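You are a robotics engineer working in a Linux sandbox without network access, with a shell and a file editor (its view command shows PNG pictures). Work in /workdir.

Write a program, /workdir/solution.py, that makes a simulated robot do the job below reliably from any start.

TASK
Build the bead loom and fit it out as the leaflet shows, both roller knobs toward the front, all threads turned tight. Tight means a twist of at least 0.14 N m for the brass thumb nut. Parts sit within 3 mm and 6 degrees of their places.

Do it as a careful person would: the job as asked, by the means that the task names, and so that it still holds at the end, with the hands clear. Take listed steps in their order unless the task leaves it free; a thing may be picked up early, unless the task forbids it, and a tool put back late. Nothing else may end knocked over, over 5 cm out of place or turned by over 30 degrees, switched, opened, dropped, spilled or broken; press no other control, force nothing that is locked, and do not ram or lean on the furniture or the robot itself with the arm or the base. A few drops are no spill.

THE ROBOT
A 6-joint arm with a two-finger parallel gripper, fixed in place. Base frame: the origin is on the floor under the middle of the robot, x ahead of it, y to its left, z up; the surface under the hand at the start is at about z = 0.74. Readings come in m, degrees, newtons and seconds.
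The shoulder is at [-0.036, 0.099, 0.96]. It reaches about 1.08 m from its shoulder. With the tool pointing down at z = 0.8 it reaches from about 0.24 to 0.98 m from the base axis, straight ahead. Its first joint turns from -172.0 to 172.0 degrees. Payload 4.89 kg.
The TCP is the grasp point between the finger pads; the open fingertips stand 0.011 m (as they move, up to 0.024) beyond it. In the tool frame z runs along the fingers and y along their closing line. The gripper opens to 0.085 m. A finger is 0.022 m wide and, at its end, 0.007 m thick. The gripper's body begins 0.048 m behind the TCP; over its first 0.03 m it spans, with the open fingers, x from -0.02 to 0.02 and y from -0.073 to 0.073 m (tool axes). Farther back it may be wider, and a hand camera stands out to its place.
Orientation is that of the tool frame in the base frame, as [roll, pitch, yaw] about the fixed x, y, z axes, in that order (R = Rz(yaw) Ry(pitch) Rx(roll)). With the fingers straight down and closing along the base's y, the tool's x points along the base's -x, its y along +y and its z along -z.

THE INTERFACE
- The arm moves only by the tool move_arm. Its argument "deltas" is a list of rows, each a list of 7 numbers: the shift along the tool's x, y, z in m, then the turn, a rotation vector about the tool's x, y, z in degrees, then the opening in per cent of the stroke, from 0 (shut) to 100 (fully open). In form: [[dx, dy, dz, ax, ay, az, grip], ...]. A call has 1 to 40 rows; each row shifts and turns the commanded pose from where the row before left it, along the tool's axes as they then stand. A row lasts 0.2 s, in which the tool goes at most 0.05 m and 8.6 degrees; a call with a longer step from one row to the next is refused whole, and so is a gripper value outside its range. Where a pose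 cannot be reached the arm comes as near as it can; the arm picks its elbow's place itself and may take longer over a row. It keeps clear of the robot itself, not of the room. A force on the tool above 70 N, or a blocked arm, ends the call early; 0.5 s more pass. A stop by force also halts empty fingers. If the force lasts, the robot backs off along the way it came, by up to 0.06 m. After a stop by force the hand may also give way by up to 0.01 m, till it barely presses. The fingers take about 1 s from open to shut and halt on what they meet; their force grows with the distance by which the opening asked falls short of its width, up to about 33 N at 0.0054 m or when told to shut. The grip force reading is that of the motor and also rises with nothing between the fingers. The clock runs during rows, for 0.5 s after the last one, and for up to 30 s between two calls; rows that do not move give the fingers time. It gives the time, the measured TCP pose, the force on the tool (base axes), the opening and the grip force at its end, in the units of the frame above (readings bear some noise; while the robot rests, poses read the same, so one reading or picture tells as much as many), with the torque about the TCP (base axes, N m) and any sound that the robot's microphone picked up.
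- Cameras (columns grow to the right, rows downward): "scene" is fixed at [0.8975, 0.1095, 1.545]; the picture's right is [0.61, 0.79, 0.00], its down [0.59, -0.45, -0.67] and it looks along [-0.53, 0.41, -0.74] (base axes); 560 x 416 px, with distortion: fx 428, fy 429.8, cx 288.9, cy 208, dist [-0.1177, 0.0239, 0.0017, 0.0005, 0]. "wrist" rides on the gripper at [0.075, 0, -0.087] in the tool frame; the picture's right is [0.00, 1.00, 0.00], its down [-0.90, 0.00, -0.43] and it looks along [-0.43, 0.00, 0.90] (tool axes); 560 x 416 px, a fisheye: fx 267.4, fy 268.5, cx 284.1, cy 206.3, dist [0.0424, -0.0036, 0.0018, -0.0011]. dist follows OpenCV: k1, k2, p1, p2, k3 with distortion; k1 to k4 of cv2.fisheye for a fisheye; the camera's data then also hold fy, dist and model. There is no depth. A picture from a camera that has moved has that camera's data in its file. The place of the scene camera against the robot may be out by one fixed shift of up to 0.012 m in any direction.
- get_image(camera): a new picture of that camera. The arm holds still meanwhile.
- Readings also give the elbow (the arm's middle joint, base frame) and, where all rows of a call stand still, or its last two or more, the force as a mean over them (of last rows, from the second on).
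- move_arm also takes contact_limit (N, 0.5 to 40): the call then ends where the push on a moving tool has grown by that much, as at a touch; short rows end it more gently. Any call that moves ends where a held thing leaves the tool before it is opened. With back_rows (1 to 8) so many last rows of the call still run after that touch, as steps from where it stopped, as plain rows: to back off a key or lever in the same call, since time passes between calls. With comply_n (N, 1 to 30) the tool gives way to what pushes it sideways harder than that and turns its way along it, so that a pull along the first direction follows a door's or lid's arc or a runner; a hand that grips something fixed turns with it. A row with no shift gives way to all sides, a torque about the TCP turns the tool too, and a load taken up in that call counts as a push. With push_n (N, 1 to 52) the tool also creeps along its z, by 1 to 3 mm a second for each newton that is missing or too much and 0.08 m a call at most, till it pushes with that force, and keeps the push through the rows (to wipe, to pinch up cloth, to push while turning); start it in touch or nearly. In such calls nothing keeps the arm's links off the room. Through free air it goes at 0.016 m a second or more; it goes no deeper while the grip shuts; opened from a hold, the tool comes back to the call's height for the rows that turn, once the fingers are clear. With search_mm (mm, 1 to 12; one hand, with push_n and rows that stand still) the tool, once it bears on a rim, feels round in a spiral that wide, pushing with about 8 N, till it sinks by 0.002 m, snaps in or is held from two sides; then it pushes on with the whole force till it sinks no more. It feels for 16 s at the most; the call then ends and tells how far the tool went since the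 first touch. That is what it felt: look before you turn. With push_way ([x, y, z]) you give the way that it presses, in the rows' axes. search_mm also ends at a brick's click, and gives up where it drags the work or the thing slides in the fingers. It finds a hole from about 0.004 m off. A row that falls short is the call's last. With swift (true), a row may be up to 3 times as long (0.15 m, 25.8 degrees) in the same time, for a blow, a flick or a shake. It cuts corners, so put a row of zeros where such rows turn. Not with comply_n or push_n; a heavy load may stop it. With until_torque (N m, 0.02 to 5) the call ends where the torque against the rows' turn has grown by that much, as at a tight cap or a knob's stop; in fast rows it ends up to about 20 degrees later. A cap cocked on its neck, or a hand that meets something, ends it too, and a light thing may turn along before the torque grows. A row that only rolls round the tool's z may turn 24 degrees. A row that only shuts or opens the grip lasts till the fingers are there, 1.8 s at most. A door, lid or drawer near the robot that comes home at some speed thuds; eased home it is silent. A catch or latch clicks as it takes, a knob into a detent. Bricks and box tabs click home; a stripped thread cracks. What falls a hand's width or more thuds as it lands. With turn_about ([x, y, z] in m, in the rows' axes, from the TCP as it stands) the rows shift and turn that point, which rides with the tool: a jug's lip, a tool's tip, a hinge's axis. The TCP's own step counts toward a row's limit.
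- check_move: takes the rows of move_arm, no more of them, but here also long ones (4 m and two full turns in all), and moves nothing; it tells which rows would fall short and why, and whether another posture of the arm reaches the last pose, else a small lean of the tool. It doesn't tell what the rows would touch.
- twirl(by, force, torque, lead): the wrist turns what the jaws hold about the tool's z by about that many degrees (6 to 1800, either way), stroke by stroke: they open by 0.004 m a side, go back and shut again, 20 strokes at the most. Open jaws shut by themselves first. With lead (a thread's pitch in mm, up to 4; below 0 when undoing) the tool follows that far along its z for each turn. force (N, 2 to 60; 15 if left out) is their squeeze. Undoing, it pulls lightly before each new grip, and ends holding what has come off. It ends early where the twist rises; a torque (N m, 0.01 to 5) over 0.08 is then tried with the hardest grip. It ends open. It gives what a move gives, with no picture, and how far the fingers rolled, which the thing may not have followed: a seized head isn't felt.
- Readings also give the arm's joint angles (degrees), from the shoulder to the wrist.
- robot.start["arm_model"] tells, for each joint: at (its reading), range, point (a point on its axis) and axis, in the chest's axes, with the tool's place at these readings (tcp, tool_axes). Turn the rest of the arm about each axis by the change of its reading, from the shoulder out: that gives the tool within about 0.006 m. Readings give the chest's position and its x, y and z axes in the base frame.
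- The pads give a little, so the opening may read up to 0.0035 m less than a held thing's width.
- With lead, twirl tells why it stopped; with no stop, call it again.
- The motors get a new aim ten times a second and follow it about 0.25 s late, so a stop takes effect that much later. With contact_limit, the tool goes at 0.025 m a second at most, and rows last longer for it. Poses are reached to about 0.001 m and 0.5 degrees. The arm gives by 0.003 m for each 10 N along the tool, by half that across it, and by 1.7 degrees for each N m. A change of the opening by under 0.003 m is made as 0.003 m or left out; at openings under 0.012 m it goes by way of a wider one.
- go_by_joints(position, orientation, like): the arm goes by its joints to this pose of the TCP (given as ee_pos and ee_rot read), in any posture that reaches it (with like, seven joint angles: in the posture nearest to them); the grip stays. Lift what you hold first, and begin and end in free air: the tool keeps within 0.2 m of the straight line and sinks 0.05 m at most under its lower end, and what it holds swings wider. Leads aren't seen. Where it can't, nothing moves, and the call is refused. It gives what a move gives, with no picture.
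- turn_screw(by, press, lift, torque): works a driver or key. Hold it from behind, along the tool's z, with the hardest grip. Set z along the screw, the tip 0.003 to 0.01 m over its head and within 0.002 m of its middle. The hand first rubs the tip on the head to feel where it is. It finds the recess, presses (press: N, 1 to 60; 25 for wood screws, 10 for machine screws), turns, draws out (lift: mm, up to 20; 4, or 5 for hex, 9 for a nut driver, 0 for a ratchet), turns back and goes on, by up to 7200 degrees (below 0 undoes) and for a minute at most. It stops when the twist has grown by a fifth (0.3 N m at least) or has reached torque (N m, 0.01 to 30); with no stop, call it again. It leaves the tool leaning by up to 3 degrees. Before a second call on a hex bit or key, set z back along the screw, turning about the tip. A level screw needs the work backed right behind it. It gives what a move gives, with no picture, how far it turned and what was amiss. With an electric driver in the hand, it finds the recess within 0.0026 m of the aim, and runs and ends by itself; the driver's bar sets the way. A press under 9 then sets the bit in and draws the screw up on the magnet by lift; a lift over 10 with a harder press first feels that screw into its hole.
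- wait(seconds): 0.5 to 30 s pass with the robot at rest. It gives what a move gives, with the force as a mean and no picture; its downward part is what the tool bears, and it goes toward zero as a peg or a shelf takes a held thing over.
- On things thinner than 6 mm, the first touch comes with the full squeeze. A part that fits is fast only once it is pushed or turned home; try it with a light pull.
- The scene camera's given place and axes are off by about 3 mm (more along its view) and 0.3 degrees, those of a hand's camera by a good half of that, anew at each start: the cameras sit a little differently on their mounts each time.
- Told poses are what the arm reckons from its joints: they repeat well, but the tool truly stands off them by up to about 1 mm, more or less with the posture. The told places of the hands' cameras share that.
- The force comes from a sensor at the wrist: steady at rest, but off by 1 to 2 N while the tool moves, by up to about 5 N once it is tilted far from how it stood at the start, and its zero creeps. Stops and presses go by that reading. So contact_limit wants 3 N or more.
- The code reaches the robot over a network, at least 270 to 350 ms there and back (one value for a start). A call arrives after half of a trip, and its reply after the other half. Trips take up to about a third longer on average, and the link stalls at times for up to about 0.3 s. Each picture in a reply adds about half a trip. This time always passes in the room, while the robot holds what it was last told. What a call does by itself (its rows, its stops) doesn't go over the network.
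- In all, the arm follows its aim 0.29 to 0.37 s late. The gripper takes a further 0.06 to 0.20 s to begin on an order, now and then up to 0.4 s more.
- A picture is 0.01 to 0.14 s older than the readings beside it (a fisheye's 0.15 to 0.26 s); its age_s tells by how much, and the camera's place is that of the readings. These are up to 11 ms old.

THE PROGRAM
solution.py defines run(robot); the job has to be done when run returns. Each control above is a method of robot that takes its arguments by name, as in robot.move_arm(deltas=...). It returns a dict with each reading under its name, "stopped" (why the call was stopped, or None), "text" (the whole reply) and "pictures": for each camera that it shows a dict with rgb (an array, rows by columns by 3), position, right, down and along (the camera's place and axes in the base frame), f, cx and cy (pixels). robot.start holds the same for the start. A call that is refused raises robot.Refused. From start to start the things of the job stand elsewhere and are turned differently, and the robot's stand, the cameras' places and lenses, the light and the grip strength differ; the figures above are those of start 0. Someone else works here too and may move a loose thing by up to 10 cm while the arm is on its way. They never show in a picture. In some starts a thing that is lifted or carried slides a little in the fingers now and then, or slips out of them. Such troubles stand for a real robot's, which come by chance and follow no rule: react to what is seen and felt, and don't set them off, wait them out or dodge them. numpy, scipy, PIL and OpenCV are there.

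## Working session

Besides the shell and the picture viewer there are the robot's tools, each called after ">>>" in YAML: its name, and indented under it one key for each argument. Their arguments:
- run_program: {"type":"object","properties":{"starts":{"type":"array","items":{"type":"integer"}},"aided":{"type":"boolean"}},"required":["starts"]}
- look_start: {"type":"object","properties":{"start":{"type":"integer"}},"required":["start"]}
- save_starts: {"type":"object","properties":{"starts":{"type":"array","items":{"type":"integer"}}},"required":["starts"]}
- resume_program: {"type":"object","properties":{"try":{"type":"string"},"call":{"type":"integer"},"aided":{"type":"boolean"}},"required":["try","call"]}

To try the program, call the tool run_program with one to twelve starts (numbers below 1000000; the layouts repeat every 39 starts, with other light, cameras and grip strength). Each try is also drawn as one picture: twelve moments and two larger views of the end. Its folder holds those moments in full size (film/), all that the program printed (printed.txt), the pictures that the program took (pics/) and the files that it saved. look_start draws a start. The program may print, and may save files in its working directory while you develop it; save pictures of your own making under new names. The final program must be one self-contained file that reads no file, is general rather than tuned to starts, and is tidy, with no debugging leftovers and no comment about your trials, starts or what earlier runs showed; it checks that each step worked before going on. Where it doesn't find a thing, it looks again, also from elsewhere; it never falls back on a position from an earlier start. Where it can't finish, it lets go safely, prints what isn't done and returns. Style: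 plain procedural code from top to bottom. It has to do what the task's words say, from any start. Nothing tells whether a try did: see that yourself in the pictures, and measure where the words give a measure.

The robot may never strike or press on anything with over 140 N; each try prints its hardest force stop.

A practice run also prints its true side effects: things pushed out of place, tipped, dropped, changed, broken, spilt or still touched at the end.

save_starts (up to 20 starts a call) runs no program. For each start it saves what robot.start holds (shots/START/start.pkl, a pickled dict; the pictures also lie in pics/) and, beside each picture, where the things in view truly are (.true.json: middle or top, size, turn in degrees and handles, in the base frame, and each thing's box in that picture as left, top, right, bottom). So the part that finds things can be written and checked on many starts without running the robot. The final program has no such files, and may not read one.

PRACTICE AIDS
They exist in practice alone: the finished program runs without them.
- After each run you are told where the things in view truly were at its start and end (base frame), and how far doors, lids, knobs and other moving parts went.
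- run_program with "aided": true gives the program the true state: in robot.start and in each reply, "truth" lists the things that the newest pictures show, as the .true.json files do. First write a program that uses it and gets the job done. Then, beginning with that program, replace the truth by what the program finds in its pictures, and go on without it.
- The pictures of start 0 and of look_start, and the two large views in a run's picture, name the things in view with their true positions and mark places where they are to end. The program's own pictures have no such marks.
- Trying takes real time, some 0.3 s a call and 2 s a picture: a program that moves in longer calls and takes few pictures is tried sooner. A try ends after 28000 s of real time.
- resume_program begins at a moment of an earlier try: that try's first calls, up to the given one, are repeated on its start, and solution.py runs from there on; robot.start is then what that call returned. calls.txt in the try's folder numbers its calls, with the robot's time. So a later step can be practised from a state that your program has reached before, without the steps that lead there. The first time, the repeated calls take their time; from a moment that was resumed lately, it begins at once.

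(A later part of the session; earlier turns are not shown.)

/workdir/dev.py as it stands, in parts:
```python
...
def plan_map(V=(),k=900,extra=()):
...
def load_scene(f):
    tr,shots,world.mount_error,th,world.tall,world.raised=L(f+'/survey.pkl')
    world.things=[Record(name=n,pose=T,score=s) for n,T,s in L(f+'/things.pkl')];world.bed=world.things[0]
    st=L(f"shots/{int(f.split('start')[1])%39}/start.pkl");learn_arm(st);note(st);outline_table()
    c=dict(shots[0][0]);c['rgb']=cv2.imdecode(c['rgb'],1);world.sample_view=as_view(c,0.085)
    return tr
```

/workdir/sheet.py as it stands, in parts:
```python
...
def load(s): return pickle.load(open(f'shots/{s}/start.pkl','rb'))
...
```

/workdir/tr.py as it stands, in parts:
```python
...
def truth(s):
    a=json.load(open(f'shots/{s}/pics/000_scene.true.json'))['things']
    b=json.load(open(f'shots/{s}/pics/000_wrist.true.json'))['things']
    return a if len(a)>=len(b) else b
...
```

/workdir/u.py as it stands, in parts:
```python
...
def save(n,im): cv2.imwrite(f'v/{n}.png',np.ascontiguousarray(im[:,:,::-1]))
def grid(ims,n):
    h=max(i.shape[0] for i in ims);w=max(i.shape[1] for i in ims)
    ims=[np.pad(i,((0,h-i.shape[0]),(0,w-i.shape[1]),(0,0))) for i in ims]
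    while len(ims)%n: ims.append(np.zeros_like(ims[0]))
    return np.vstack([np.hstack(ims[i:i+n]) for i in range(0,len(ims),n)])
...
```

```bash
cd /workdir && cat src/kin.py src/mot.py
```

```text
# ---------------------------------------------------------------- the arm's kinematics

# Against the first joint's angle: the least angle of the second at which the elbow clears the mast.
ELBOW_CLEAR = [0, 40, 75, 90, 110, 120], [-25, -16, -12, -7, 0, 12]

arm = Record(grip=100, held=None)


def learn_arm(start):
    """Take the joint axes of the arm, in the base frame, from the start's reading."""
    spec = start["arm_model"]
    chest = pose(start["chest position"], np.transpose(start["chest axes"]))
    arm.used = [i for i, (low, high) in enumerate(spec["range"]) if high > low]
    arm.home = np.radians(spec["at"])[arm.used]
    arm.limits = np.radians(spec["range"])[arm.used]
    arm.pivots = carry(chest, np.array(spec["point"])[arm.used])
    arm.axes = unit(np.array(spec["axis"])[arm.used] @ chest[:3, :3].T)
    arm.tool = chest @ pose(spec["tcp"], Rotation.from_matrix(np.transpose(spec["tool_axes"])).as_matrix())


def forward(joints):
    """The tool's pose, and a point and the direction of each joint's axis."""
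    turns = Rotation.from_rotvec(arm.axes * (joints - arm.home)[:, None]).as_matrix()
    T, pivots, axes = np.eye(4), [], []
    for R, pivot, axis in zip(turns, arm.pivots, arm.axes):
        pivots.append(carry(T, pivot))
        axes.append(T[:3, :3] @ axis)
        T = T @ pose(pivot - R @ pivot, R)
    return T @ arm.tool, np.array(pivots), np.array(axes)


def outward(T):
    """The level direction from the arm's first axis to a pose."""
    return unit((T[:3, 3] - arm.pivots[0]) * [1, 1, 0])


def joints_for(goal):
    """Joint angles for a tool pose in the start's posture, or None if it is out of easy reach."""
    wrist = goal @ shift(z=-(arm.tool[:3, 3] - arm.pivots[4]) @ arm.tool[:3, 2])
    if not 0.25 < np.linalg.norm(wrist[:3, 3] - arm.pivots[0]) < 0.93:
        return None
    joints = arm.home.copy()
    joints[0] += np.radians(bearing(outward(wrist)) - bearing(outward(arm.tool)))
    twist = forward(joints)[0][:3, :3].T @ goal[:3, :3]
    joints[5] += np.arctan2(twist[1, 0] - twist[0, 1], twist[0, 0] + twist[1, 1])
    for _ in range(20):
        T, pivots, axes = forward(joints)
        error = difference(T, goal)
        if np.abs(error).max() < 5e-4:
            joints[5] = (joints[5] + np.pi) % (2 * np.pi) - np.pi
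            spare = np.minimum(joints - arm.limits[:, 0], arm.limits[:, 1] - joints)
            easy = np.all(np.degrees(spare) > [5, 5, 12, 5, 5, 5]) and np.sin(joints[4]) > 0.4
            easy &= np.degrees(joints[1]) > np.interp(np.degrees(joints[0]), *ELBOW_CLEAR)
            easy &= np.linalg.norm((goal[:3, 3] - arm.pivots[0])[:2]) > 0.275
            return joints if easy else None
        J = np.hstack([np.cross(axes, T[:3, 3] - pivots), axes])
        step = np.linalg.solve(J @ J.T + 1e-5 * np.eye(6), J @ error)
        joints += step * min(1, 0.5 / np.abs(step).max())
    return None


def upright(x, y, z, facing):
    """The tool pointing down, its camera looking toward the bearing `facing`."""
    return shift(x, y, z) @ turn(Z, facing) @ turn(Y, 180)


# ---------------------------------------------------------------- keeping clear

BOX = np.array(list(itertools.product((0, 1), repeat=3)))
CRUISE, HIGH = 0.93, 1.14


def ground(points):
    """The height of the table, or of the board on it, under each point."""
    heights = np.full(points.shape[:-1], TABLE)
    for thing in world.things:
        if thing.name in BOARDS:
            board = SHAPES[thing.name].solids[0]
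            over = np.all(np.abs(carry(inverse(thing.pose), points)[..., :2]) < board.half[:2] + MM, -1)
            heights = np.maximum(heights, over * (thing.pose[2, 3] + board.at[2] + board.half[2]))
    return heights


def obstacles(without=None):
    """Points on all that is known to stand on the table."""
    points = [world.tall]
    for thing in world.things:
        if thing is not without and thing is not arm.held:
            shape = SHAPES[thing.name]
            if thing.name != "tray":
                points.append(carry(thing.pose, shape.points))
    return np.vstack(points)


def room(T, blocks, points, over_ground=True):
    """How far blocks, riding on the pose T, stay from the points and the ground (0.02 at most)."""
    corners = carry(T, (blocks[:, :1] + BOX * (blocks[:, 1:] - blocks[:, :1])).reshape(-1, 3))
    near = np.all((points > corners.min(0) - 0.02) & (points < corners.max(0) + 0.02), 1)
    local = carry(inverse(T), points[near])
    least = min(0.02, np.min(corners[:, 2] - ground(corners))) if over_ground else 0.02
    for low, high in blocks:
        least = min(least, np.maximum(low - local, local - high).max(1).min(initial=1))
    return least


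def hand_room(T, gap, points):
    return min(room(T, hand_blocks(gap), points), room(T, WRIST_BLOCKS, points) - 0.005)


def posture(T):
    """Joint angles for a tool pose if the arm's links clear table, walls and leaflet there, else None."""
    joints = joints_for(T)
    if joints is None:
        return None
    pivots = forward(joints)[1]
    wrist = carry(T, -0.24 * Z)
    links = np.vstack([np.linspace(a, b, 6) for a, b in zip(pivots[2:5], [*pivots[3:5], wrist])])
    if links[:, 2].min() < TABLE + 0.14 or cdist(links, world.tall).min(initial=1) < 0.08:
        return None
    if T[2, 2] > -0.95 and cv2.pointPolygonTest(world.fence, tuple(wrist[:2]), True) < -0.13:
        return None
    return joints


def within_reach(T):
    """The pose, shifted toward the middle of the arm's reach as far as is needed; or None."""
    way = outward(T) * np.sign(0.6 - np.linalg.norm(T[:2, 3]))
    for step in np.arange(0, 0.2, 0.02):
        if posture(pose(step * way) @ T) is not None:
            return pose(step * way) @ T
    return None


def between(A, B, pace, degrees):
    """Even steps from A to B, with B but without A."""
    step = difference(A, B)
    n = int(max(np.linalg.norm(step[:3]) / pace, np.degrees(np.linalg.norm(step[3:])) / degrees)) + 1
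    return [nudged(A, step * k / n) for k in range(1, n + 1)]


def crossing(A, B, bow):
    """Poses from A to B that turn as the joints would, on a straight line or bowed like their arc."""
    first, last = joints_for(A), joints_for(B)
    if first is None or last is None:
        return [B]
    poses = []
    for t in np.linspace(0, 1, int(np.abs(last - first).max() / 0.3) + 2)[1:-1]:
        T, straight = forward(first + t * (last - first))[0], A[:3, 3] + t * (B[:3, 3] - A[:3, 3])
        poses.append(pose(straight + bow * (T[:3, 3] - straight) * [1, 1, 0], T[:3, :3]))
    return poses + [B]


def passable(path, points):
    """Whether the arm can follow these poses, from where it is, without touching anything."""
    blocks = [hand_blocks(arm.gap), hand_blocks(arm.grip * STROKE / 100), WRIST_BLOCKS]
    if arm.held:
        load = carry(arm.hold, SHAPES[arm.held.name].points)
        blocks.append([(load.min(0), load.max(0))])
    blocks, joints = np.vstack(blocks), arm.joints
    for A, B in zip([arm.pose] + path, path):
        for T in between(A, B, 0.03, 20):
            before, joints = joints, posture(T)
            if joints is None or abs(joints[5] - before[5]) > 2:
                return False
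            at_end = min(np.linalg.norm(T[:2, 3] - end[:2, 3]) for end in (arm.pose, path[-1])) < 0.003
            if room(T, blocks, points) < (0.001 if at_end else 0.012):
                return False
    return True


def route(goal):
    """Poses that lead to the goal through free air, or None."""
    points = obstacles()
    low = not arm.held and min(arm.pose[2, 3], goal[2, 3]) > 0.84
    for height in [0] * int(low) + [CRUISE, 0.89, 1.0, 1.1]:
        A, B = (within_reach(shift(z=max(0, height - T[2, 3])) @ T) for T in (arm.pose, goal))
        if A is not None and B is not None:
            for bow in (0.5, 0, 1, -0.5):
                path = [A] + crossing(A, B, bow) + [goal]
                if passable(path, points):
                    return path
    return None


# ---------------------------------------------------------------- moving

def note(reply):
    """Take over the readings of a reply."""
    arm.pose = pose(reply["ee_pos"], Rotation.from_euler("xyz", reply["ee_rot"], degrees=True).as_matrix())
    arm.joints = np.radians(reply["joint angles"])[arm.used]
    arm.gap = reply["finger_gap"]
    arm.time = reply["time"]  # dev
    return reply


def rows_along(path, pace):
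    rows, here = [], arm.pose
    for goal in path:
        for T in between(here, goal, pace, 8):
            step = difference(np.eye(4), inverse(here) @ T)
            rows.append([*step[:3].tolist(), *np.degrees(step[3:]).tolist(), float(arm.grip)])
            here = T
    return rows


def move(*path, pace=0.045, **options):
    """Go through these poses on straight lines; give the last reply."""
    rows = rows_along(path, pace)
    for first in range(0, len(rows), 40):
        reply = note(arm.robot.move_arm(deltas=rows[first:first + 40], **options))
        if reply["stopped"]:
            log("   stopped:", reply["stopped"][:70], reply["contact_force"])  # dev
            break
    return reply


def travel(goal):
    """Go to a pose through free air."""
    path = route(goal)
    if path is None:
        raise Setback("there is no free way for the arm")
    reply = move(*path)
    if reply["stopped"] or distance(arm.pose, goal) > 0.005:
        log("   short:", reply["text"][:200], goal[:3, 3], np.degrees(joints_for(goal)))  # dev
        raise Setback("the arm did not arrive")


def set_jaws(gap):
    """Open or shut the fingers where they are."""
    arm.grip = min(100, 100 * gap / STROKE)
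    note(arm.robot.move_arm(deltas=[[0, 0, 0, 0, 0, 0, float(arm.grip)]]))
```

```bash
cd /workdir && cat src/look.py src/grip.py src/devlog.py e4.py mk.sh
```

```text
# ---------------------------------------------------------------- looking round

def snap():
    """A view from where the hand is; its pose is also the finest reading of the tool's."""
    view = as_view(arm.robot.get_image(camera="wrist")["pictures"]["wrist"], arm.gap)
    arm.pose = view.tool
    record(view)  # dev
    return view


def look_from(tools):
    """Views from those of these tool poses that the arm can get to, the nearest first."""
    views, arm.grip = [], 100
    left = [(T, joints_for(T)) for T in tools if T is not None]
    while left:
        efforts = [np.linalg.norm((joints - arm.joints) * [3, 3, 3, 1, 1, 1]) for _, joints in left]
        try:
            travel(left.pop(int(np.argmin(efforts)))[0])
            views.append(snap())
        except Setback as setback:
            print("A view was left out:", setback)
    return views


def look_round(place, height, count):
    """Views from evenly spread sides, with the hand over a place."""
    first = bearing(outward(pose(place))) + 90 / count
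    return look_from([within_reach(upright(*place[:2], height, first + 360 * k / count)) for k in range(count)])


def look_over(places, height, times):
    """Views from this height that show each of the places (x, y, z) so often, from different sides."""
    step = max(0.03, np.ptp(places[:, :2], axis=0).max() / 16)
    spots = lattice((places.min(0) + places.max(0)) / 2, np.ptp(places[:, :2], axis=0).max() / 2 + 0.24, step)
    spots = spots[cdist(spots, places[:, :2]).min(1) < 0.24]
    tools = np.array([upright(0, 0, height, facing) for facing in range(0, 360, 30)])
    tools = np.vstack([shift(*spot) @ tools for spot in spots])
    leaning = [nudged(T, np.r_[0, 0, 0, 0.4 * np.cross(outward(T), Z)]) for T in tools if 0.9 < np.hypot(*T[:2, 3]) < 1.1]
    tools = np.vstack([tools, np.reshape(leaning, (-1, 4, 4))])
    eyes = tools @ MOUNT
    rays = places - eyes[:, None, :3, 3]
    local = unit(rays @ eyes[:, :3, :3])
    worth = in_sight(world.sample_view, carry(world.sample_view.pose, local)) * local[..., 2] * unit(rays)[..., 2] ** 2
    rays, wanted, chosen, points = unit(rays), np.full(len(places), 0.55 * times), [], obstacles()
    gains = np.minimum(worth, wanted).sum(1)
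    while gains.max() > 0.02 * len(places) * min(1, 100 / len(places)):
        best = gains.argmax()
        if posture(tools[best]) is None or hand_room(tools[best], STROKE, points) < 0.015:
            gains[best] = worth[best] = 0
            continue
        chosen.append(tools[best])
        wanted = np.maximum(wanted - np.minimum(worth[best], 0.6), 0)
        apart = np.linalg.norm(rays - rays[best], axis=2) / 0.6
        worth = worth * np.where(worth[best] > 0, np.minimum(apart, 1), 1)
        gains = np.minimum(worth, wanted).sum(1)
    return look_from(chosen)


def raised_points(views):
    """Points well above the table, from features that two of the views share."""
    sift, features, points = cv2.SIFT_create(contrastThreshold=0.02), [], []
    for view in views:
        pixels = overhead_pixels(view)
        grey = np.clip(sample(view.image[..., 1], pixels), 0, 255).astype(np.uint8)
        keys, codes = sift.detectAndCompute(grey, cv2.erode(sample(view.free, pixels), np.ones((9, 9))))
        rays = unit(np.c_[(np.array([k.pt for k in keys]) - CANVAS / 2) / CANVAS_FOCUS, -np.ones(len(keys))])
        features.append((view.pose[:3, 3], rays, codes))
    for (p, rays_p, codes_p), (q, rays_q, codes_q) in itertools.combinations(features, 2):
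        for match, second in cv2.BFMatcher().knnMatch(codes_p, codes_q, k=2):
            a, b = rays_p[match.queryIdx], rays_q[match.trainIdx]
            if match.distance < 0.8 * second.distance and angle(a, b) > 4:
                s, t, miss = np.linalg.solve(np.c_[a, -b, unit(np.cross(a, b))], q - p)
                if abs(miss) < 0.003 and TABLE + 0.025 < (p + s * a)[2] < 1.1:
                    points.append(p + s * a)
    points = np.reshape(points, (-1, 3))
    return points[np.sum(cdist(points, points) < 0.03, 1) > 4]


def leaflet_sheet(points):
    """Points all over the standing A3 leaflet, with a margin, given some of its features; or None."""
    points = points[points[:, 2] > TABLE + 0.05]
    best = points[:0]
    for a, b, c in np.random.default_rng(0).choice(points, (500, 3)) if len(points) else []:
        normal = unit(np.cross(b - a, c - a))
        on = points[np.abs((points - a) @ normal) < 0.006]
        if 0.1 < abs(normal[2]) < 0.8 and len(on) > len(best):
            best = on
    if len(best) < 25 or np.ptp(best[:, 2]) < 0.08:
        return None
    middle = best.mean(0)
    normal = np.linalg.svd(best - middle, full_matrices=False)[2][2]
    normal *= np.sign(normal[2])
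    along = unit(np.cross(Z, normal))
    up = np.cross(normal, along)
    left, right = np.percentile((best - middle) @ along, [1, 99])
    foot = middle + up * (TABLE - middle[2]) / up[2] + 0.008 * normal
    return np.array([foot + u * along + v * up for v in np.arange(0, 0.32, 0.012)
                     for u in np.arange(min(left, right - 0.42) - 0.01, max(right, left + 0.42) + 0.02, 0.012)])


def find_bed():
    """Find the bed from high up, first where the hand is and then from elsewhere."""
    views = []
    for place in [arm.pose[:3, 3]] + [carry(turn(Z, b), 0.6 * X) for b in (40, -20, 90, -60)]:
        views += look_round(place, HIGH, 3)
        world.sample_view = views[0]
        for bed in search("bed", views, lattice(0 * X, 1.0, 0.008), 2, []):
            calibrate([bed], views)
            bed = examine("bed", bed.pose, views, [])
            log("bed", round(bed.score, 2), bed.pose[:3, 3])  # dev
            if bed.score > 0.45:
                return bed, views
            remount(np.eye(4), views)
    raise Setback("the bed was not found")


def outline_table():
    """Mark what is surely table top, and what is surely free of walls."""
    corners = np.vstack([carry(t.pose, SHAPES[t.name].edges) for t in world.things if t.name in BOARDS])
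    world.table = cv2.convexHull(corners[:, :2].astype(np.float32))
    world.fence = cv2.convexHull(np.vstack([corners, 0 * X])[:, :2].astype(np.float32))


def survey_table():
    """Find bed, trays and leaflet, and learn how the camera sits on the hand."""
    bed, views = find_bed()
    world.things, world.bed, place = [bed], bed, bed.pose[:3, 3]
    for away in (0.0, 0.12, -0.12):
        views += look_round(place + away * outward(bed.pose), HIGH, 6)
        bed.pose = search("bed", views[-6:], lattice(place, 0.12, 0.008), 1, [])[0].pose
        calibrate([bed], views[-6:])
        remount(world.mount_error, views)
        trays = [t for t in search("tray", views, lattice(place, 0.55, 0.008), 2, [bed]) if t.score > 0.25]
        raised = raised_points(views)
        sheet = leaflet_sheet(raised)
        log("trays", [round(t.score, 2) for t in trays], "raised", len(raised), sheet is None or len(sheet))  # dev
        if len(trays) == 2 and sheet is not None:
            break
    else:
        raise Setback("the trays or the leaflet were not found")
    world.things += trays
    world.tall = sheet
    world.raised = raised  # dev
    outline_table()
    near = look_round(bed.pose[:3, 3], 0.91, 5)
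    calibrate([bed], views[-6:] + near)
    bed.pose = examine("bed", bed.pose, near, []).pose
    log("mount", difference(np.eye(4), world.mount_error) * 1e3, bed.pose[:3, 3], bearing(bed.pose[:3, 0]))  # dev
    return near


def work_area(margin, step):
    """Places on the table within a margin of the bed and the trays, short of the leaflet."""
    places = lattice(world.bed.pose[:3, 3], 0.6 + margin, step)
    spots = np.c_[places, np.full(len(places), TABLE + 0.015)]
    boards = [depth_outside(SHAPES[t.name].solids[0], carry(inverse(t.pose), spots))
              for t in world.things if t.name in BOARDS]
    spots = spots[np.min(boards, 0) < margin]
    return spots[cKDTree(world.tall[:, :2]).query(spots[:, :2])[0] > 0.012]


def find_parts(views):
    """Find the fixtures and parts of the kit in these views of the whole work area."""
    places = work_area(0.11, 0.004)[:, :2]
    for name, count in [("comb block", 1), *PARTS.items()]:
        found = [t for t in search(name, views, places, count, world.things) if t.score > SURE]
        world.things += found
        if name in HOLDERS:
            world.things += [Record(name=HOLDERS[name], pose=t.pose) for t in found]


# ---------------------------------------------------------------- planning grasps

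def pinch(closing, width, across, at=(0, 0, 0)):
    """Two opposite faces of a part: a frame between them with y across, their distance and half sizes."""
    return pose(np.array(at) * MM) @ swing(Y, closing), width * MM, np.array(across) * MM / 2


def round_pinches(width, length):
    return [(turn(Z, a), width * MM, np.array([4, length]) * MM / 2) for a in range(0, 180, 15)]


PINCHES = {
    "cheek": [pinch(Y, 18, (57, 63)), pinch(X, 57, (18, 63)), pinch(Z, 63, (57, 18))],
    "bridge": [pinch(X, 19.6, (64, 12), (-16.7, 0, 0)), pinch(Z, 12, (19.6, 64), (-16.7, 0, 0))]
              + [pinch(Y, 17.5, (32, 12), (10, y, 0)) for y in (-42.25, 42.25)]
              + [pinch(X, 53, (17.5, 12), (0, y, 0)) for y in (-42.25, 42.25)],
    "comb": [pinch(X, 6, (48, 22)), pinch(Y, 48, (6, 22)), pinch(Z, 22, (6, 48))],
    "roller": round_pinches(24, 64),
    "tin": round_pinches(46, 26),
    "needle case": round_pinches(15, 60),
    "red spool": round_pinches(26, 36),
    "blue spool": round_pinches(26, 36),
    "nut": round_pinches(22, 14),
}
PAD = np.array([(x, 0, -z) for x in np.arange(-10.5, 11) for z in np.arange(0.5, 26)]) * MM
PAD_WORTH = np.minimum(np.minimum(0.011 - np.abs(PAD[:, 0]), -PAD[:, 2]) / 0.003, 1)
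TIP_SPARE, RELEASE = 0.0015, 0.004


def holds(thing, goal, floor, straight):
    """Ways to hold a thing where it lies and, over a floor at this height, at a goal; the best first.

    Each is (merit, the tool's pose in the thing's axes, the width gripped).
    """
    found, depths = [], np.arange(0.003, 0.0245, 0.0005)
    for (frame, width, half), pitch, side in itertools.product(PINCHES[thing.name], range(0, 360, 15), (0, 180)):
        A = frame @ turn(Y, pitch) @ turn(Z, side)
        here, there = thing.pose @ A, goal @ A
        leans = np.array([angle(here[:3, 2], -Z), angle(there[:3, 2], -Z)])
        if leans.max() > 68 or straight and leans[1] > 1 or abs(here[2, 1]) > 0.45 or abs(there[2, 1]) > 0.3:
            continue
        to_face = inverse(frame) @ A
        entry = np.abs(to_face[[0, 2], 2]) @ half
        tip = np.array([(x, y * (width / 2 + d), 0) for x in (-0.011, 0.011) for y in (-1, 1) for d in (0, 0.014)])
        for offset in np.array([0] if straight and half[0] < 0.003 else [0, -5, 5, -10, 10, -16, 16]) * MM:
            tips = np.c_[0 * depths + offset, 0 * depths, depths - entry]
            corners = carry(here, tips[:, None] + tip)
            spare = np.minimum(corners[..., 2] - ground(corners), carry(there, tips[:, None] + tip)[..., 2] - floor)
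            for place in tips[np.cumprod(spare.min(1) > TIP_SPARE) > 0][::-10]:
                pad = carry(to_face, PAD + place)
                touch = PAD_WORTH * np.all(np.abs(pad[:, [0, 2]]) < half, 1)
                if touch.sum() > 10:
                    lever = np.linalg.norm(carry(frame, touch @ pad / touch.sum())[:2])
                    merit = np.log(min(touch.sum(), 300)) - lever / 0.025 - width / 0.1 - np.sum((leans / 70) ** 2) \
                        - 3 * abs(here[2, 1]) - 3 * abs(there[2, 1]) - abs(offset) / 0.1
                    found.append((merit, A @ pose(place - fingertip(width) * Z), width))
    return sorted(found, key=lambda f: -f[0])


def backed_off(T, length):
    """A tool pose drawn back as nearly upward as the fingers can slide along what they straddle."""
    return pose(length * unit(Z - T[2, 1] * T[:3, 1])) @ T


def room_to_work(T, width, slack, rise, points):
    """The hand's room at a pose, open and shut, if the arm can reach it from above; else none."""
    joints, above = posture(T), posture(backed_off(T, rise))
    if joints is None or above is None or abs(joints[5] - above[5]) > 1:
        return -1
    beside = min(room(P, hand_blocks(gap), points, False) for P, gap in
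                 ((T, width), (T, width + 2 * slack), (backed_off(T, 0.02), width + 2 * slack)))
    return min(beside, room(T, WRIST_BLOCKS, points) - 0.005) if hand_room(T, width, points[:0]) > MM else -1


def plan_transfer(thing, goals, floor, rise, straight):
    """The best way to take a thing to one of these goals, which differ only in place and heading."""
    points, own = obstacles(thing), carry(thing.pose, SHAPES[thing.name].points)
    best, tries = None, 0
    for merit, hold, width in holds(thing, goals[0], floor, straight):
        if best and merit <= best.merit or tries > 60:
            break
        T = thing.pose @ hold
        for slack, cost in ((0.007, 0), (0.004, 0.25)):
            space = room_to_work(T, width, slack, 0.04, points)
            fair = merit - cost - max(0, 0.005 - space) / 0.004
            if space < 0.0015 or best and fair <= best.merit or room(T, hand_blocks(width + 0.004), own, False) < MM:
                continue
            tries += 1
            for rank, goal in enumerate(goals):
                if best and fair - 0.002 * rank <= best.merit:
                    break
                space = room_to_work(goal @ hold, width, RELEASE, rise, points)
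                total = fair - 0.002 * rank - max(0, 0.005 - space) / 0.004
                if space > 0.0015 and (not best or total > best.merit):
                    best = Record(merit=total, hold=hold, width=width, slack=slack, goal=goal)
    return best


def free_spots(thing):
    """A few roomy, level places on the table or a tray, well within reach; the best first."""
    spots = work_area(0.06, 0.015)
    spots = spots[[cv2.pointPolygonTest(world.table, tuple(s[:2]), True) > 0.03 for s in spots]]
    size = SHAPES[thing.name].radius
    levels = ground(spots[:, None] + np.vstack([0 * X, (size + 0.008) * circle(size, 0.01)]))
    points = obstacles(thing)
    space = cKDTree(points[points[:, 2] > TABLE + 0.0095, :2]).query(spots[:, :2])[0] - size
    reach = np.linalg.norm(spots[:, :2] - arm.pivots[0][:2], axis=1)
    merit = np.minimum(space, 0.06) - 0.3 * np.maximum(np.abs(reach - 0.58) - 0.14, 0) \
        - 0.02 * np.linalg.norm(spots - thing.pose[:3, 3], axis=1)
    spots[:, 2], chosen = levels[:, 0], []
    for k in np.argsort(-merit):
        level = np.ptp(levels[k]) < MM and levels[k, 0] < TABLE + 0.012
        if level and space[k] > 0.012 and all(np.linalg.norm(spots[k] - s) > 0.05 for s in chosen):
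            chosen.append(spots[k])
    return chosen[:5]


def plan_set_down(thing):
    """The best way to put a thing on a free spot: upright if that can be done, else lying."""
    spots = free_spots(thing)
    for up in {"roller": [X], "cheek": [Z, Y, -Y], "comb": [Z, X, -X]}.get(thing.name, [Z, X]):
        T = swing(up, Z)
        foot = carry(T, SHAPES[thing.name].points)[:, 2].min()
        goals = [pose(spot - foot * Z) @ turn(Z, heading) @ T for spot in spots for heading in range(0, 360, 20)]
        plan = goals and plan_transfer(thing, goals, spots[0][2], 0.04, False)
        if plan:
            return plan
    return None


import pickle as _pk, time as _tm
_shots, _t0, _log = [], _tm.time(), []
def log(*a):
    np.set_printoptions(precision=4, suppress=True, linewidth=200)
    line = f"[{getattr(arm, 'time', 0):6.1f} {_tm.time() - _t0:5.0f} #{getattr(getattr(arm, 'robot', None), 'n', 0)} p{len(_shots)}] " + " ".join(str(x) for x in a)
    if hasattr(arm, 'robot'):
        with open('log.txt', 'a') as f: f.write(line + "\n")
    else: print(line)
def record(view):
    _shots.append((arm.robot.last, arm.gap, getattr(arm, 'tag', '')))
class Counted:
    def __init__(self, robot):
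        self.robot, self.n, self.Refused, self.start = robot, 0, robot.Refused, robot.start
    def __getattr__(self, name):
        def call(**k):
            self.n += 1
            r = getattr(self.robot, name)(**k)
            if name == 'get_image':
                c = dict(r['pictures']['wrist']); c['rgb'] = cv2.imencode('.png', c['rgb'])[1]; self.last = c
            self.truth = r.get('truth', getattr(self, 'truth', None))
            return r
        return call


def run(robot):
    arm.robot = Counted(robot)
    learn_arm(robot.start)
    note(robot.start)
    try:
        near = survey_table()
        arm.tag = 'survey'
        views = look_over(work_area(0.1, 0.04), 0.91, 3)
        log('survey', len(views))
        boards = [(t.name, t.pose) for t in world.things]
        find_parts(near + views)
        for t in world.things:
            tilt = angle(t.pose[:3, 2], Z)
            if t.name in PARTS and t.name != 'roller' and (t.name == 'comb' or 3 < tilt and t.name != 'cheek' or 3 < tilt < 87):
                arm.tag = (t.name, t.pose)
                look_over(t.pose[:3, 3] + 0.015 * np.array([0 * X, X, -X, Y, -Y]), 0.85, 4)
    finally:
        _pk.dump((robot.start.get('truth'), _shots, world.mount_error, [(t.name, t.pose) for t in world.things[:3]], world.tall, getattr(world, 'raised', None)), open('survey.pkl', 'wb'))
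#!/bin/bash
cd /workdir; for f in $(cat src/ORDER) devlog; do cat src/$f.py; done > solution.py; [ -n "$1" ] && cat $1 >> solution.py; python3 -m py_compile solution.py
```

```bash
cd /workdir && cat dev.py u.py t15.py t9.py; ls runs runs/011_start4 shots/27 shots/27/pics
```

```text
import pickle,sys,time,glob,json,os
os.environ.setdefault('OPENBLAS_NUM_THREADS','1')
for _f in open('/workdir/src/ORDER').read().split()+['devlog']: exec(compile(open(f'/workdir/src/{_f}.py').read(),f'src/{_f}.py','exec'))
np.set_printoptions(precision=3,suppress=True,linewidth=170)
from u import save,grid,L,W,flow
NM={'bead loom bed':'bed','loom cheek':'cheek','loom bridge':'bridge','warp roller':'roller','warp comb':'comb','red thread spool':'red spool','blue thread spool':'blue spool','yellow needle case':'needle case','seed bead tin':'tin','brass thumb nut':'nut'}
def draw(v,things,s=3,crop=True,gain=1.0,pad=8):
    im=cv2.resize(np.clip(v.image*gain*(0.7+0.3*(v.free>0))[...,None],0,255).astype(np.uint8),None,fx=s,fy=s,interpolation=cv2.INTER_CUBIC);al=[]
    for t in things:
        P,_=outline(SHAPES[t.name],carry(inverse(t.pose),v.pose[:3,3]));uv=(project(v,carry(t.pose,P))+0.5)*s-0.5;al.append(uv)
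        for u in uv: cv2.circle(im,(int(round(u[0])),int(round(u[1]))),0 if s<3 else 1,(0,255,0),-1)
    if crop:
        a=np.vstack(al);lo=np.maximum(a.min(0)-pad*s,0).astype(int);hi=np.maximum(a.max(0)+pad*s,lo+5).astype(int);im=im[lo[1]:hi[1],lo[0]:hi[0]]
    return np.ascontiguousarray(im)
def data(f):
    tr,out,t=L(f);V=[]
    for tag,c,r in out:
        c['rgb']=cv2.imdecode(c['rgb'],1);v=as_view(c,r['finger_gap']);v.tag=tag;V.append(v)
    return tr,V
def centre(t): return carry(t.pose,np.array([0,0,{'bed':.031,'roller':-.007}.get(t.name,0)]))
def versus(t,tr):
    c=[x for x in tr if NM.get(x['name'])==t.name];tilt=angle(t.pose[:3,2],Z)
    if not c: return f'{t.name} {t.score:.2f} z{t.pose[2,3]*1e3:.0f} t{tilt:.0f}',False
    x=min(c,key=lambda x:np.linalg.norm(centre(t)-x['centre']));d=np.linalg.norm(centre(t)-x['centre'])*1e3;tt=x['tilt']
    if t.name=='roller': tilt=abs(tilt-90)
    if t.name in('nut','red spool','blue spool'): tilt=min(tilt,180-tilt);tt=min(tt,180-tt)
    if t.name=='nut' and d>15: return f'nut {t.score:.2f} z{t.pose[2,3]*1e3:.0f} t{tilt:.0f}',False
    yaw=(bearing(t.pose[:3,0])-x['yaw']+180)%360-180 if t.name in('bed','cheek','bridge') and tt<30 else 0
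    bad=d>4 or abs(tilt-tt)>8 or abs(yaw)>5
    return f"{'**' if bad else ''}{t.name} {t.score:.2f} d{d:.1f}"+(f" t{tilt:.0f}/{tt}" if max(tilt,tt)>3 else '')+(f' yaw{yaw:.0f}' if abs(yaw)>2 else ''),bad
def load_survey(f):
    tr,shots,world.mount_error,th,world.tall,world.raised=L(f);V=[]
    for c,gap,tag in shots:
        c=dict(c);c['rgb']=cv2.imdecode(c['rgb'],1);v=as_view(c,gap);v.tag=tag;V.append(v)
    world.things=[Record(name=n,pose=T,score=1) for n,T in th];world.bed=world.things[0];world.sample_view=V[0]
    return tr,V
def plan_map(V=(),k=900,extra=()):
    c=world.bed.pose[:2,3];im=np.full((k,k,3),255,np.uint8);f=lambda p:((p[...,:2]-c)*[1,-1]*k/1.3+k/2).astype(int)
    for p in f(world.tall): cv2.circle(im,tuple(p),1,(200,200,255),-1)
    for p in f(getattr(world,'raised',np.zeros((0,3)))): cv2.circle(im,tuple(p),1,(255,0,255),-1)
    for t in world.things:
        for p in f(carry(t.pose,SHAPES[t.name].edges)): cv2.circle(im,tuple(p),0,(0,0,0),-1)
    for v in V: cv2.arrowedLine(im,tuple(f(v.pose[:3,3])),tuple(f(v.tool[:3,3])),(255,0,0),1)
    cv2.circle(im,tuple(f(np.array([.06,0]))),8,(0,128,0),2)
    return im
def load_scene(f):
    tr,shots,world.mount_error,th,world.tall,world.raised=L(f+'/survey.pkl')
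    world.things=[Record(name=n,pose=T,score=s) for n,T,s in L(f+'/things.pkl')];world.bed=world.things[0]
    st=L(f"shots/{int(f.split('start')[1])%39}/start.pkl");learn_arm(st);note(st);outline_table()
    c=dict(shots[0][0]);c['rgb']=cv2.imdecode(c['rgb'],1);world.sample_view=as_view(c,0.085)
    return tr
from base import *
def L(p): return pickle.load(open(p,'rb'))
def W(p): return L(p)['pictures']['wrist']
def ortho(c,O,U,V,w,h,res=0.0003):
    xs=(np.arange(int(w/res))+0.5)*res-w/2; ys=(np.arange(int(h/res))+0.5)*res-h/2
    P=np.asarray(O)+xs[None,:,None]*np.asarray(U,float)+ys[:,None,None]*np.asarray(V,float)
    uv=project(c,P).astype(np.float32)
    return cv2.remap(c['rgb'],uv[...,0],uv[...,1],cv2.INTER_CUBIC)
def save(n,im): cv2.imwrite(f'v/{n}.png',np.ascontiguousarray(im[:,:,::-1]))
def grid(ims,n):
    h=max(i.shape[0] for i in ims);w=max(i.shape[1] for i in ims)
    ims=[np.pad(i,((0,h-i.shape[0]),(0,w-i.shape[1]),(0,0))) for i in ims]
    while len(ims)%n: ims.append(np.zeros_like(ims[0]))
    return np.vstack([np.hstack(ims[i:i+n]) for i in range(0,len(ims),n)])
def ruled(c,O,U,V,w,h,res,step=0.01,gain=1.0):
    im=np.clip(ortho(c,O,U,V,w,h,res)*gain,0,255).astype(np.uint8)
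    H,Wd=im.shape[:2]
    for k in range(-30,31):
        x=int(round((k*step+w/2)/res)); y=int(round((k*step+h/2)/res))
        if 0<=x<Wd:
            im[::4,x]=(0,255,255); cv2.putText(im,str(int(round(k*step*1000))),(x+1,10),0,0.35,(255,0,0),1)
        if 0<=y<H:
            im[y,::4]=(0,255,255); cv2.putText(im,str(int(round(-k*step*1000))),(1,y-1),0,0.35,(255,0,0),1)
    return im
def rz(a): return Rot.from_euler('z',a,degrees=True).as_matrix()
def flow(ims,width=1500):
    rows=[[]]
    for i in ims:
        i=i[:,:width]
        if sum(k.shape[1]+2 for k in rows[-1])+i.shape[1]>width and rows[-1]: rows.append([])
        rows[-1].append(i)
    R=[np.hstack([np.pad(i,((0,max(k.shape[0] for k in r)-i.shape[0]+2),(0,2),(0,0))) for i in r]) for r in rows]
    w=max(r.shape[1] for r in R)
    return np.vstack([np.pad(r,((0,0),(0,w-r.shape[1]),(0,0))) for r in R])
from dev import *
for f in sys.argv[1:]:
    load_scene(f);print(f)
    for t in world.things:
        if t.name in PARTS:
            t0=time.time();p=plan_set_down(t);tilt=angle(t.pose[:3,2],Z)
            if p is None: print('  **',t.name,round(tilt),'none',round(time.time()-t0,1));continue
            a,b=t.pose@p.hold,p.goal@p.hold
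            if tilt>3 and t.name!='roller' or angle(a[:3,2],-Z)>3 or p.merit<3: print('  ',t.name,'tilt',round(tilt),'r',round(np.hypot(a[0,3]-.06,a[1,3]),2),'merit',round(p.merit,2),'w',p.width,'slack',p.slack,'lean',round(angle(a[:3,2],-Z)),round(angle(b[:3,2],-Z)),'->',round(angle(p.goal[:3,2],Z)),p.goal[:3,3],round(time.time()-t0,1))
from dev import *
for f in sys.argv[1:]:
    tr,V=load_survey(f+'/survey.pkl');t0=time.time()
    sv=[v for v in V if v.tool[2,3]<1]
    find_parts(sv)
    r=[versus(t,tr) for t in world.things if t.name in PARTS]
    miss={n:k-sum(t.name==n for t in world.things) for n,k in PARTS.items()}
    print(f[5:],len(V),round(time.time()-t0),'MISS',{n:k for n,k in miss.items() if k},' | '.join(x for (x,b),t in zip(r,[t for t in world.things if t.name in PARTS]) if b or t.score<0.45 or '-v' in os.environ.get('V','')),flush=True)
    pickle.dump([(t.name,t.pose,getattr(t,'score',1)) for t in world.things],open(f+'/things.pkl','wb'))
    save('m'+f.split('start')[1],plan_map(sv,700))
runs:
002_start1
004_start0
005_start0
006_start13
006_start23
006_start33
006_start35
006_start5
006_start8
007_start0
008_start0
009_start0
009_start14
009_start18
009_start27
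010_start14
011_start16
011_start21
011_start24
011_start37
011_start4
011_start8

runs/011_start4:
calls.txt
film
film.png
log.txt
pics
printed.txt
solution.py
survey.pkl
things.pkl

shots/27:
pics
start.pkl

shots/27/pics:
000_scene.json
000_scene.png
000_scene.true.json
000_wrist.json
000_wrist.png
000_wrist.true.json
```

>>> look_start:
  start: 27

```text
time: 0.0
ee_pos: [0.5703, -0.1986, 0.9933]
ee_rot: [180.0, -0.1, -179.9]
contact_force: [0.0, 0.0, 0.0]
torque: [0.0, 0.0, 0.0]
finger_gap: 0.0853
grip_force: 0.1
joint angles: [-35.4, 9.0, 0.0, 102.6, 111.6, 90.0, -35.5]
elbow: [0.1181, -0.0332, 1.3801]
chest position: [-0.0002, -0.0001, 0.9602]
chest axes: [[1.0, 0.0004, 0.0], [-0.0004, 1.0, 0.0], [0.0, 0.0, 1.0]]
pictures: runs/012_start27/pics/000_scene.png, runs/012_start27/pics/000_wrist.png
```

View /workdir/runs/012_start27/pics/000_scene.png

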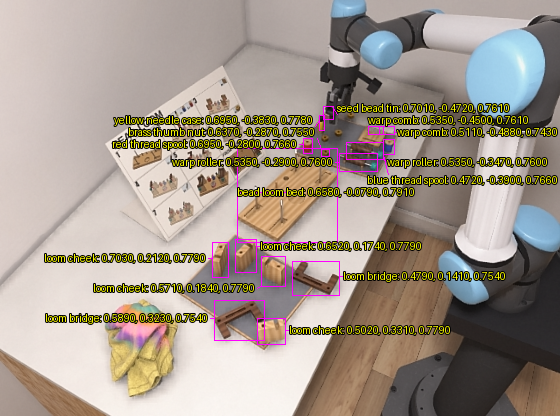

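```bash
cd /workdir && python3 - <<'E'
import json,glob
for s in range(39):
    a={}
    for cam in('scene','wrist'):
        for t in json.load(open(f'shots/{s}/pics/000_{cam}.true.json')) if True else []:
            pass
    d=json.load(open(f'shots/{s}/pics/000_scene.true.json'))
    if s==0: print(json.dumps(d)[:1500])
    break
E
cat tr.py; ls v | head -80
```

```text
{"time_s": 0.0, "things": [{"name": "bead loom bed", "centre": [0.328, 0.529, 0.791], "size": [0.292, 0.136, 0.102], "yaw": 5.0, "tilt": 0, "foot_top_z": [0.74, 0.842], "box": [226, 155, 346, 262]}, {"name": "loom cheek", "centre": [-0.128, 0.455, 0.749], "size": [0.057, 0.018, 0.063], "yaw": 85.0, "tilt": 90, "foot_top_z": [0.74, 0.758], "box": [161, 121, 187, 143]}, {"name": "loom cheek", "centre": [0.016, 0.663, 0.749], "size": [0.057, 0.018, 0.063], "yaw": -1.0, "tilt": 90, "foot_top_z": [0.74, 0.758], "box": [243, 118, 271, 139]}, {"name": "loom cheek", "centre": [-0.002, 0.525, 0.779], "size": [0.057, 0.018, 0.063], "yaw": -156.0, "tilt": 0, "foot_top_z": [0.748, 0.811], "box": [203, 121, 225, 148]}, {"name": "loom cheek", "centre": [0.188, 0.631, 0.749], "size": [0.057, 0.018, 0.063], "yaw": 87.0, "tilt": 90, "foot_top_z": [0.74, 0.758], "box": [268, 150, 298, 176]}, {"name": "warp roller", "centre": [0.539, 0.43, 0.76], "size": [0.024, 0.118, 0.024], "yaw": -3.0, "tilt": 2, "foot_top_z": [0.748, 0.772], "box": [281, 272, 329, 306]}, {"name": "loom bridge", "centre": [-0.009, 0.4, 0.754], "size": [0.053, 0.102, 0.012], "yaw": 164.0, "tilt": 0, "foot_top_z": [0.748, 0.76], "box": [155, 147, 195, 171]}, {"name": "warp comb", "centre": [0.511, 0.519, 0.759], "size": [0.006, 0.048, 0.022], "yaw": -4.0, "tilt": 0, "foot_top_z": [0.748, 0.77], "box": [320, 248, 339, 266]}, {"name": "warp roller", "centre":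 [0.596, 0.427, 0.76], "size": [0.024, 0.118, 0.024], "yaw": -3.0, "ti
import json,pickle,collections
def truth(s):
    a=json.load(open(f'shots/{s}/pics/000_scene.true.json'))['things']
    b=json.load(open(f'shots/{s}/pics/000_wrist.true.json'))['things']
    return a if len(a)>=len(b) else b
if __name__=='__main__':
  for s in range(39):
    t=truth(s)
    st=pickle.load(open(f'shots/{s}/start.pkl','rb'))
    d=collections.defaultdict(list)
    for x in t: d[x['name']].append(x)
    b=d['bead loom bed'][0]
    print(s,len(t),'bed',b['centre'],b['yaw'],'ch',[x['tilt'] for x in d['loom cheek']],'br',[(x['tilt'],x['foot_top_z'][0]) for x in d['loom bridge']],'ro',[(x['tilt'],x['yaw']) for x in d['warp roller']],'co',[x['tilt'] for x in d['warp comb']], [(k[:3],v[0]['tilt'],len(v)) for k,v in d.items() if k not in('bead loom bed','loom cheek','loom bridge','warp roller','warp comb')])
a.png
b.png
m14.png
m21.png
m24.png
m37.png
m4.png
m8.png
sc0.png
sc12.png
sc18.png
sc24.png
sc30.png
sc36.png
sc6.png
```

```bash
cd /workdir && python3 - <<'E'
from tr import *
import numpy as np
for s in range(39):
    t=truth(s)
    out=[]
    for x in t:
        n=x['name'].split()[-1]
        r=np.hypot(x['centre'][0]-.06,x['centre'][1])
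        if n=='bed': b=f"bed r{r:.2f}";continue
        if x['tilt']>5 and n!='roller' or r>0.88 or r<0.33: out.append(f"{n}:{x['tilt']}@{r:.2f}")
    print(s,b,' '.join(out))
E
```

```text
0 bed r0.59 cheek:90@0.49 cheek:90@0.66 cheek:90@0.64
1 bed r0.54 bridge:7@0.41 comb:0@0.91 spool:90@0.58
2 bed r0.55 cheek:90@0.57 bridge:0@0.29 bridge:9@0.29
3 bed r0.67 bridge:8@0.43 comb:0@0.88 spool:0@0.89 case:0@0.90 tin:16@0.96 nut:90@0.66
4 bed r0.58 cheek:90@0.45 cheek:85@0.52 bridge:0@0.29 comb:90@0.84 tin:0@0.89 nut:15@0.74
5 bed r0.60 cheek:90@0.45 bridge:0@0.32 bridge:8@0.41 spool:90@0.90 tin:0@0.88
6 bed r0.58 spool:90@0.82 nut:90@0.65
7 bed r0.62 tin:20@0.93
8 bed r0.59 cheek:90@0.62 comb:100@0.76 comb:111@0.88 spool:47@0.74 tin:0@0.94
9 bed r0.67 bridge:9@0.48 comb:90@0.81 case:0@0.89 tin:20@0.88 nut:15@0.85
10 bed r0.58 cheek:90@0.37 bridge:8@0.36 tin:0@0.90 nut:15@0.84
11 bed r0.61 cheek:90@0.66 comb:0@0.90 tin:0@0.98 nut:180@0.85
12 bed r0.57 cheek:90@0.42 comb:19@0.76
13 bed r0.54 cheek:90@0.57 cheek:68@0.44 bridge:8@0.35 comb:14@0.77 comb:15@0.71 tin:0@0.89
14 bed r0.71 cheek:90@0.51 cheek:90@0.53 bridge:7@0.39 comb:14@0.84 comb:0@0.90 spool:0@0.89 spool:90@1.01 case:0@0.94 tin:0@0.98
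15 bed r0.63 tin:0@0.94
16 bed r0.52 cheek:0@0.32 cheek:0@0.33 bridge:8@0.40 comb:90@0.58 spool:46@0.67
17 bed r0.55 bridge:14@0.32 tin:19@0.88
18 bed r0.64 comb:90@0.78 spool:90@0.69 spool:90@0.84
19 bed r0.61 comb:0@0.89 case:0@0.88 tin:0@0.92 nut:90@0.72
20 bed r0.63 comb:0@0.88 tin:16@0.74 nut:0@0.89
21 bed r0.52 cheek:90@0.40 comb:113@0.79 bridge:7@0.27 tin:15@0.87
22 bed r0.63 spool:90@0.87 spool:90@0.90 case:0@0.91 tin:0@0.96
23 bed r0.54 cheek:90@0.51 cheek:90@0.29 bridge:0@0.33
24 bed r0.67 cheek:67@0.64 comb:0@0.92 comb:0@0.88 spool:0@0.90 case:0@0.93 tin:19@1.02 nut:15@0.85
25 bed r0.69 cheek:90@0.69 spool:90@0.98 case:0@0.92 tin:0@0.92 nut:0@0.94
26 bed r0.64 cheek:90@0.49 bridge:8@0.38 spool:0@0.88 case:0@0.88 tin:0@0.96
27 bed r0.60 comb:90@0.66
28 bed r0.66 comb:16@0.82 spool:90@0.89 case:0@0.90 nut:0@0.91
29 bed r0.60 spool:90@0.78 case:0@0.91 tin:19@0.98
30 bed r0.62 bridge:11@0.42 comb:13@0.72 spool:90@0.82 tin:20@0.91
31 bed r0.58 bridge:0@0.33 comb:112@0.80 spool:90@0.87 tin:0@0.95 nut:0@0.89
32 bed r0.65 bridge:8@0.40 comb:0@0.93 spool:90@0.90 case:0@0.91 tin:0@0.98
33 bed r0.50 bridge:0@0.32 bridge:0@0.30 tin:18@0.83
34 bed r0.52 cheek:88@0.57 bridge:0@0.32 comb:113@0.71 tin:20@0.86
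35 bed r0.59 cheek:90@0.57 comb:90@0.89 bridge:0@0.31 spool:90@0.58 spool:90@0.80 tin:20@0.91 nut:15@0.85
36 bed r0.62 comb:90@0.72 comb:0@0.92 case:0@0.90 tin:0@0.96 nut:15@0.64
37 bed r0.73 comb:0@0.91 comb:0@0.92 spool:90@0.97 spool:90@0.88 case:0@0.97 tin:19@1.04 nut:15@0.74
38 bed r0.70 comb:0@0.98 comb:0@0.89 spool:0@0.90 case:0@0.97 tin:17@1.06 nut:0@0.89
```

```bash
cd /workdir && python3 - <<'E'
from dev import *
ims=[]
for f in ['runs/011_start4','runs/011_start8','runs/011_start21','runs/011_start24','runs/011_start37','runs/010_start14']:
    load_scene(f);ims.append(plan_map((),620))
save('a',grid(ims,3))
E
```

```text
(no output)
```

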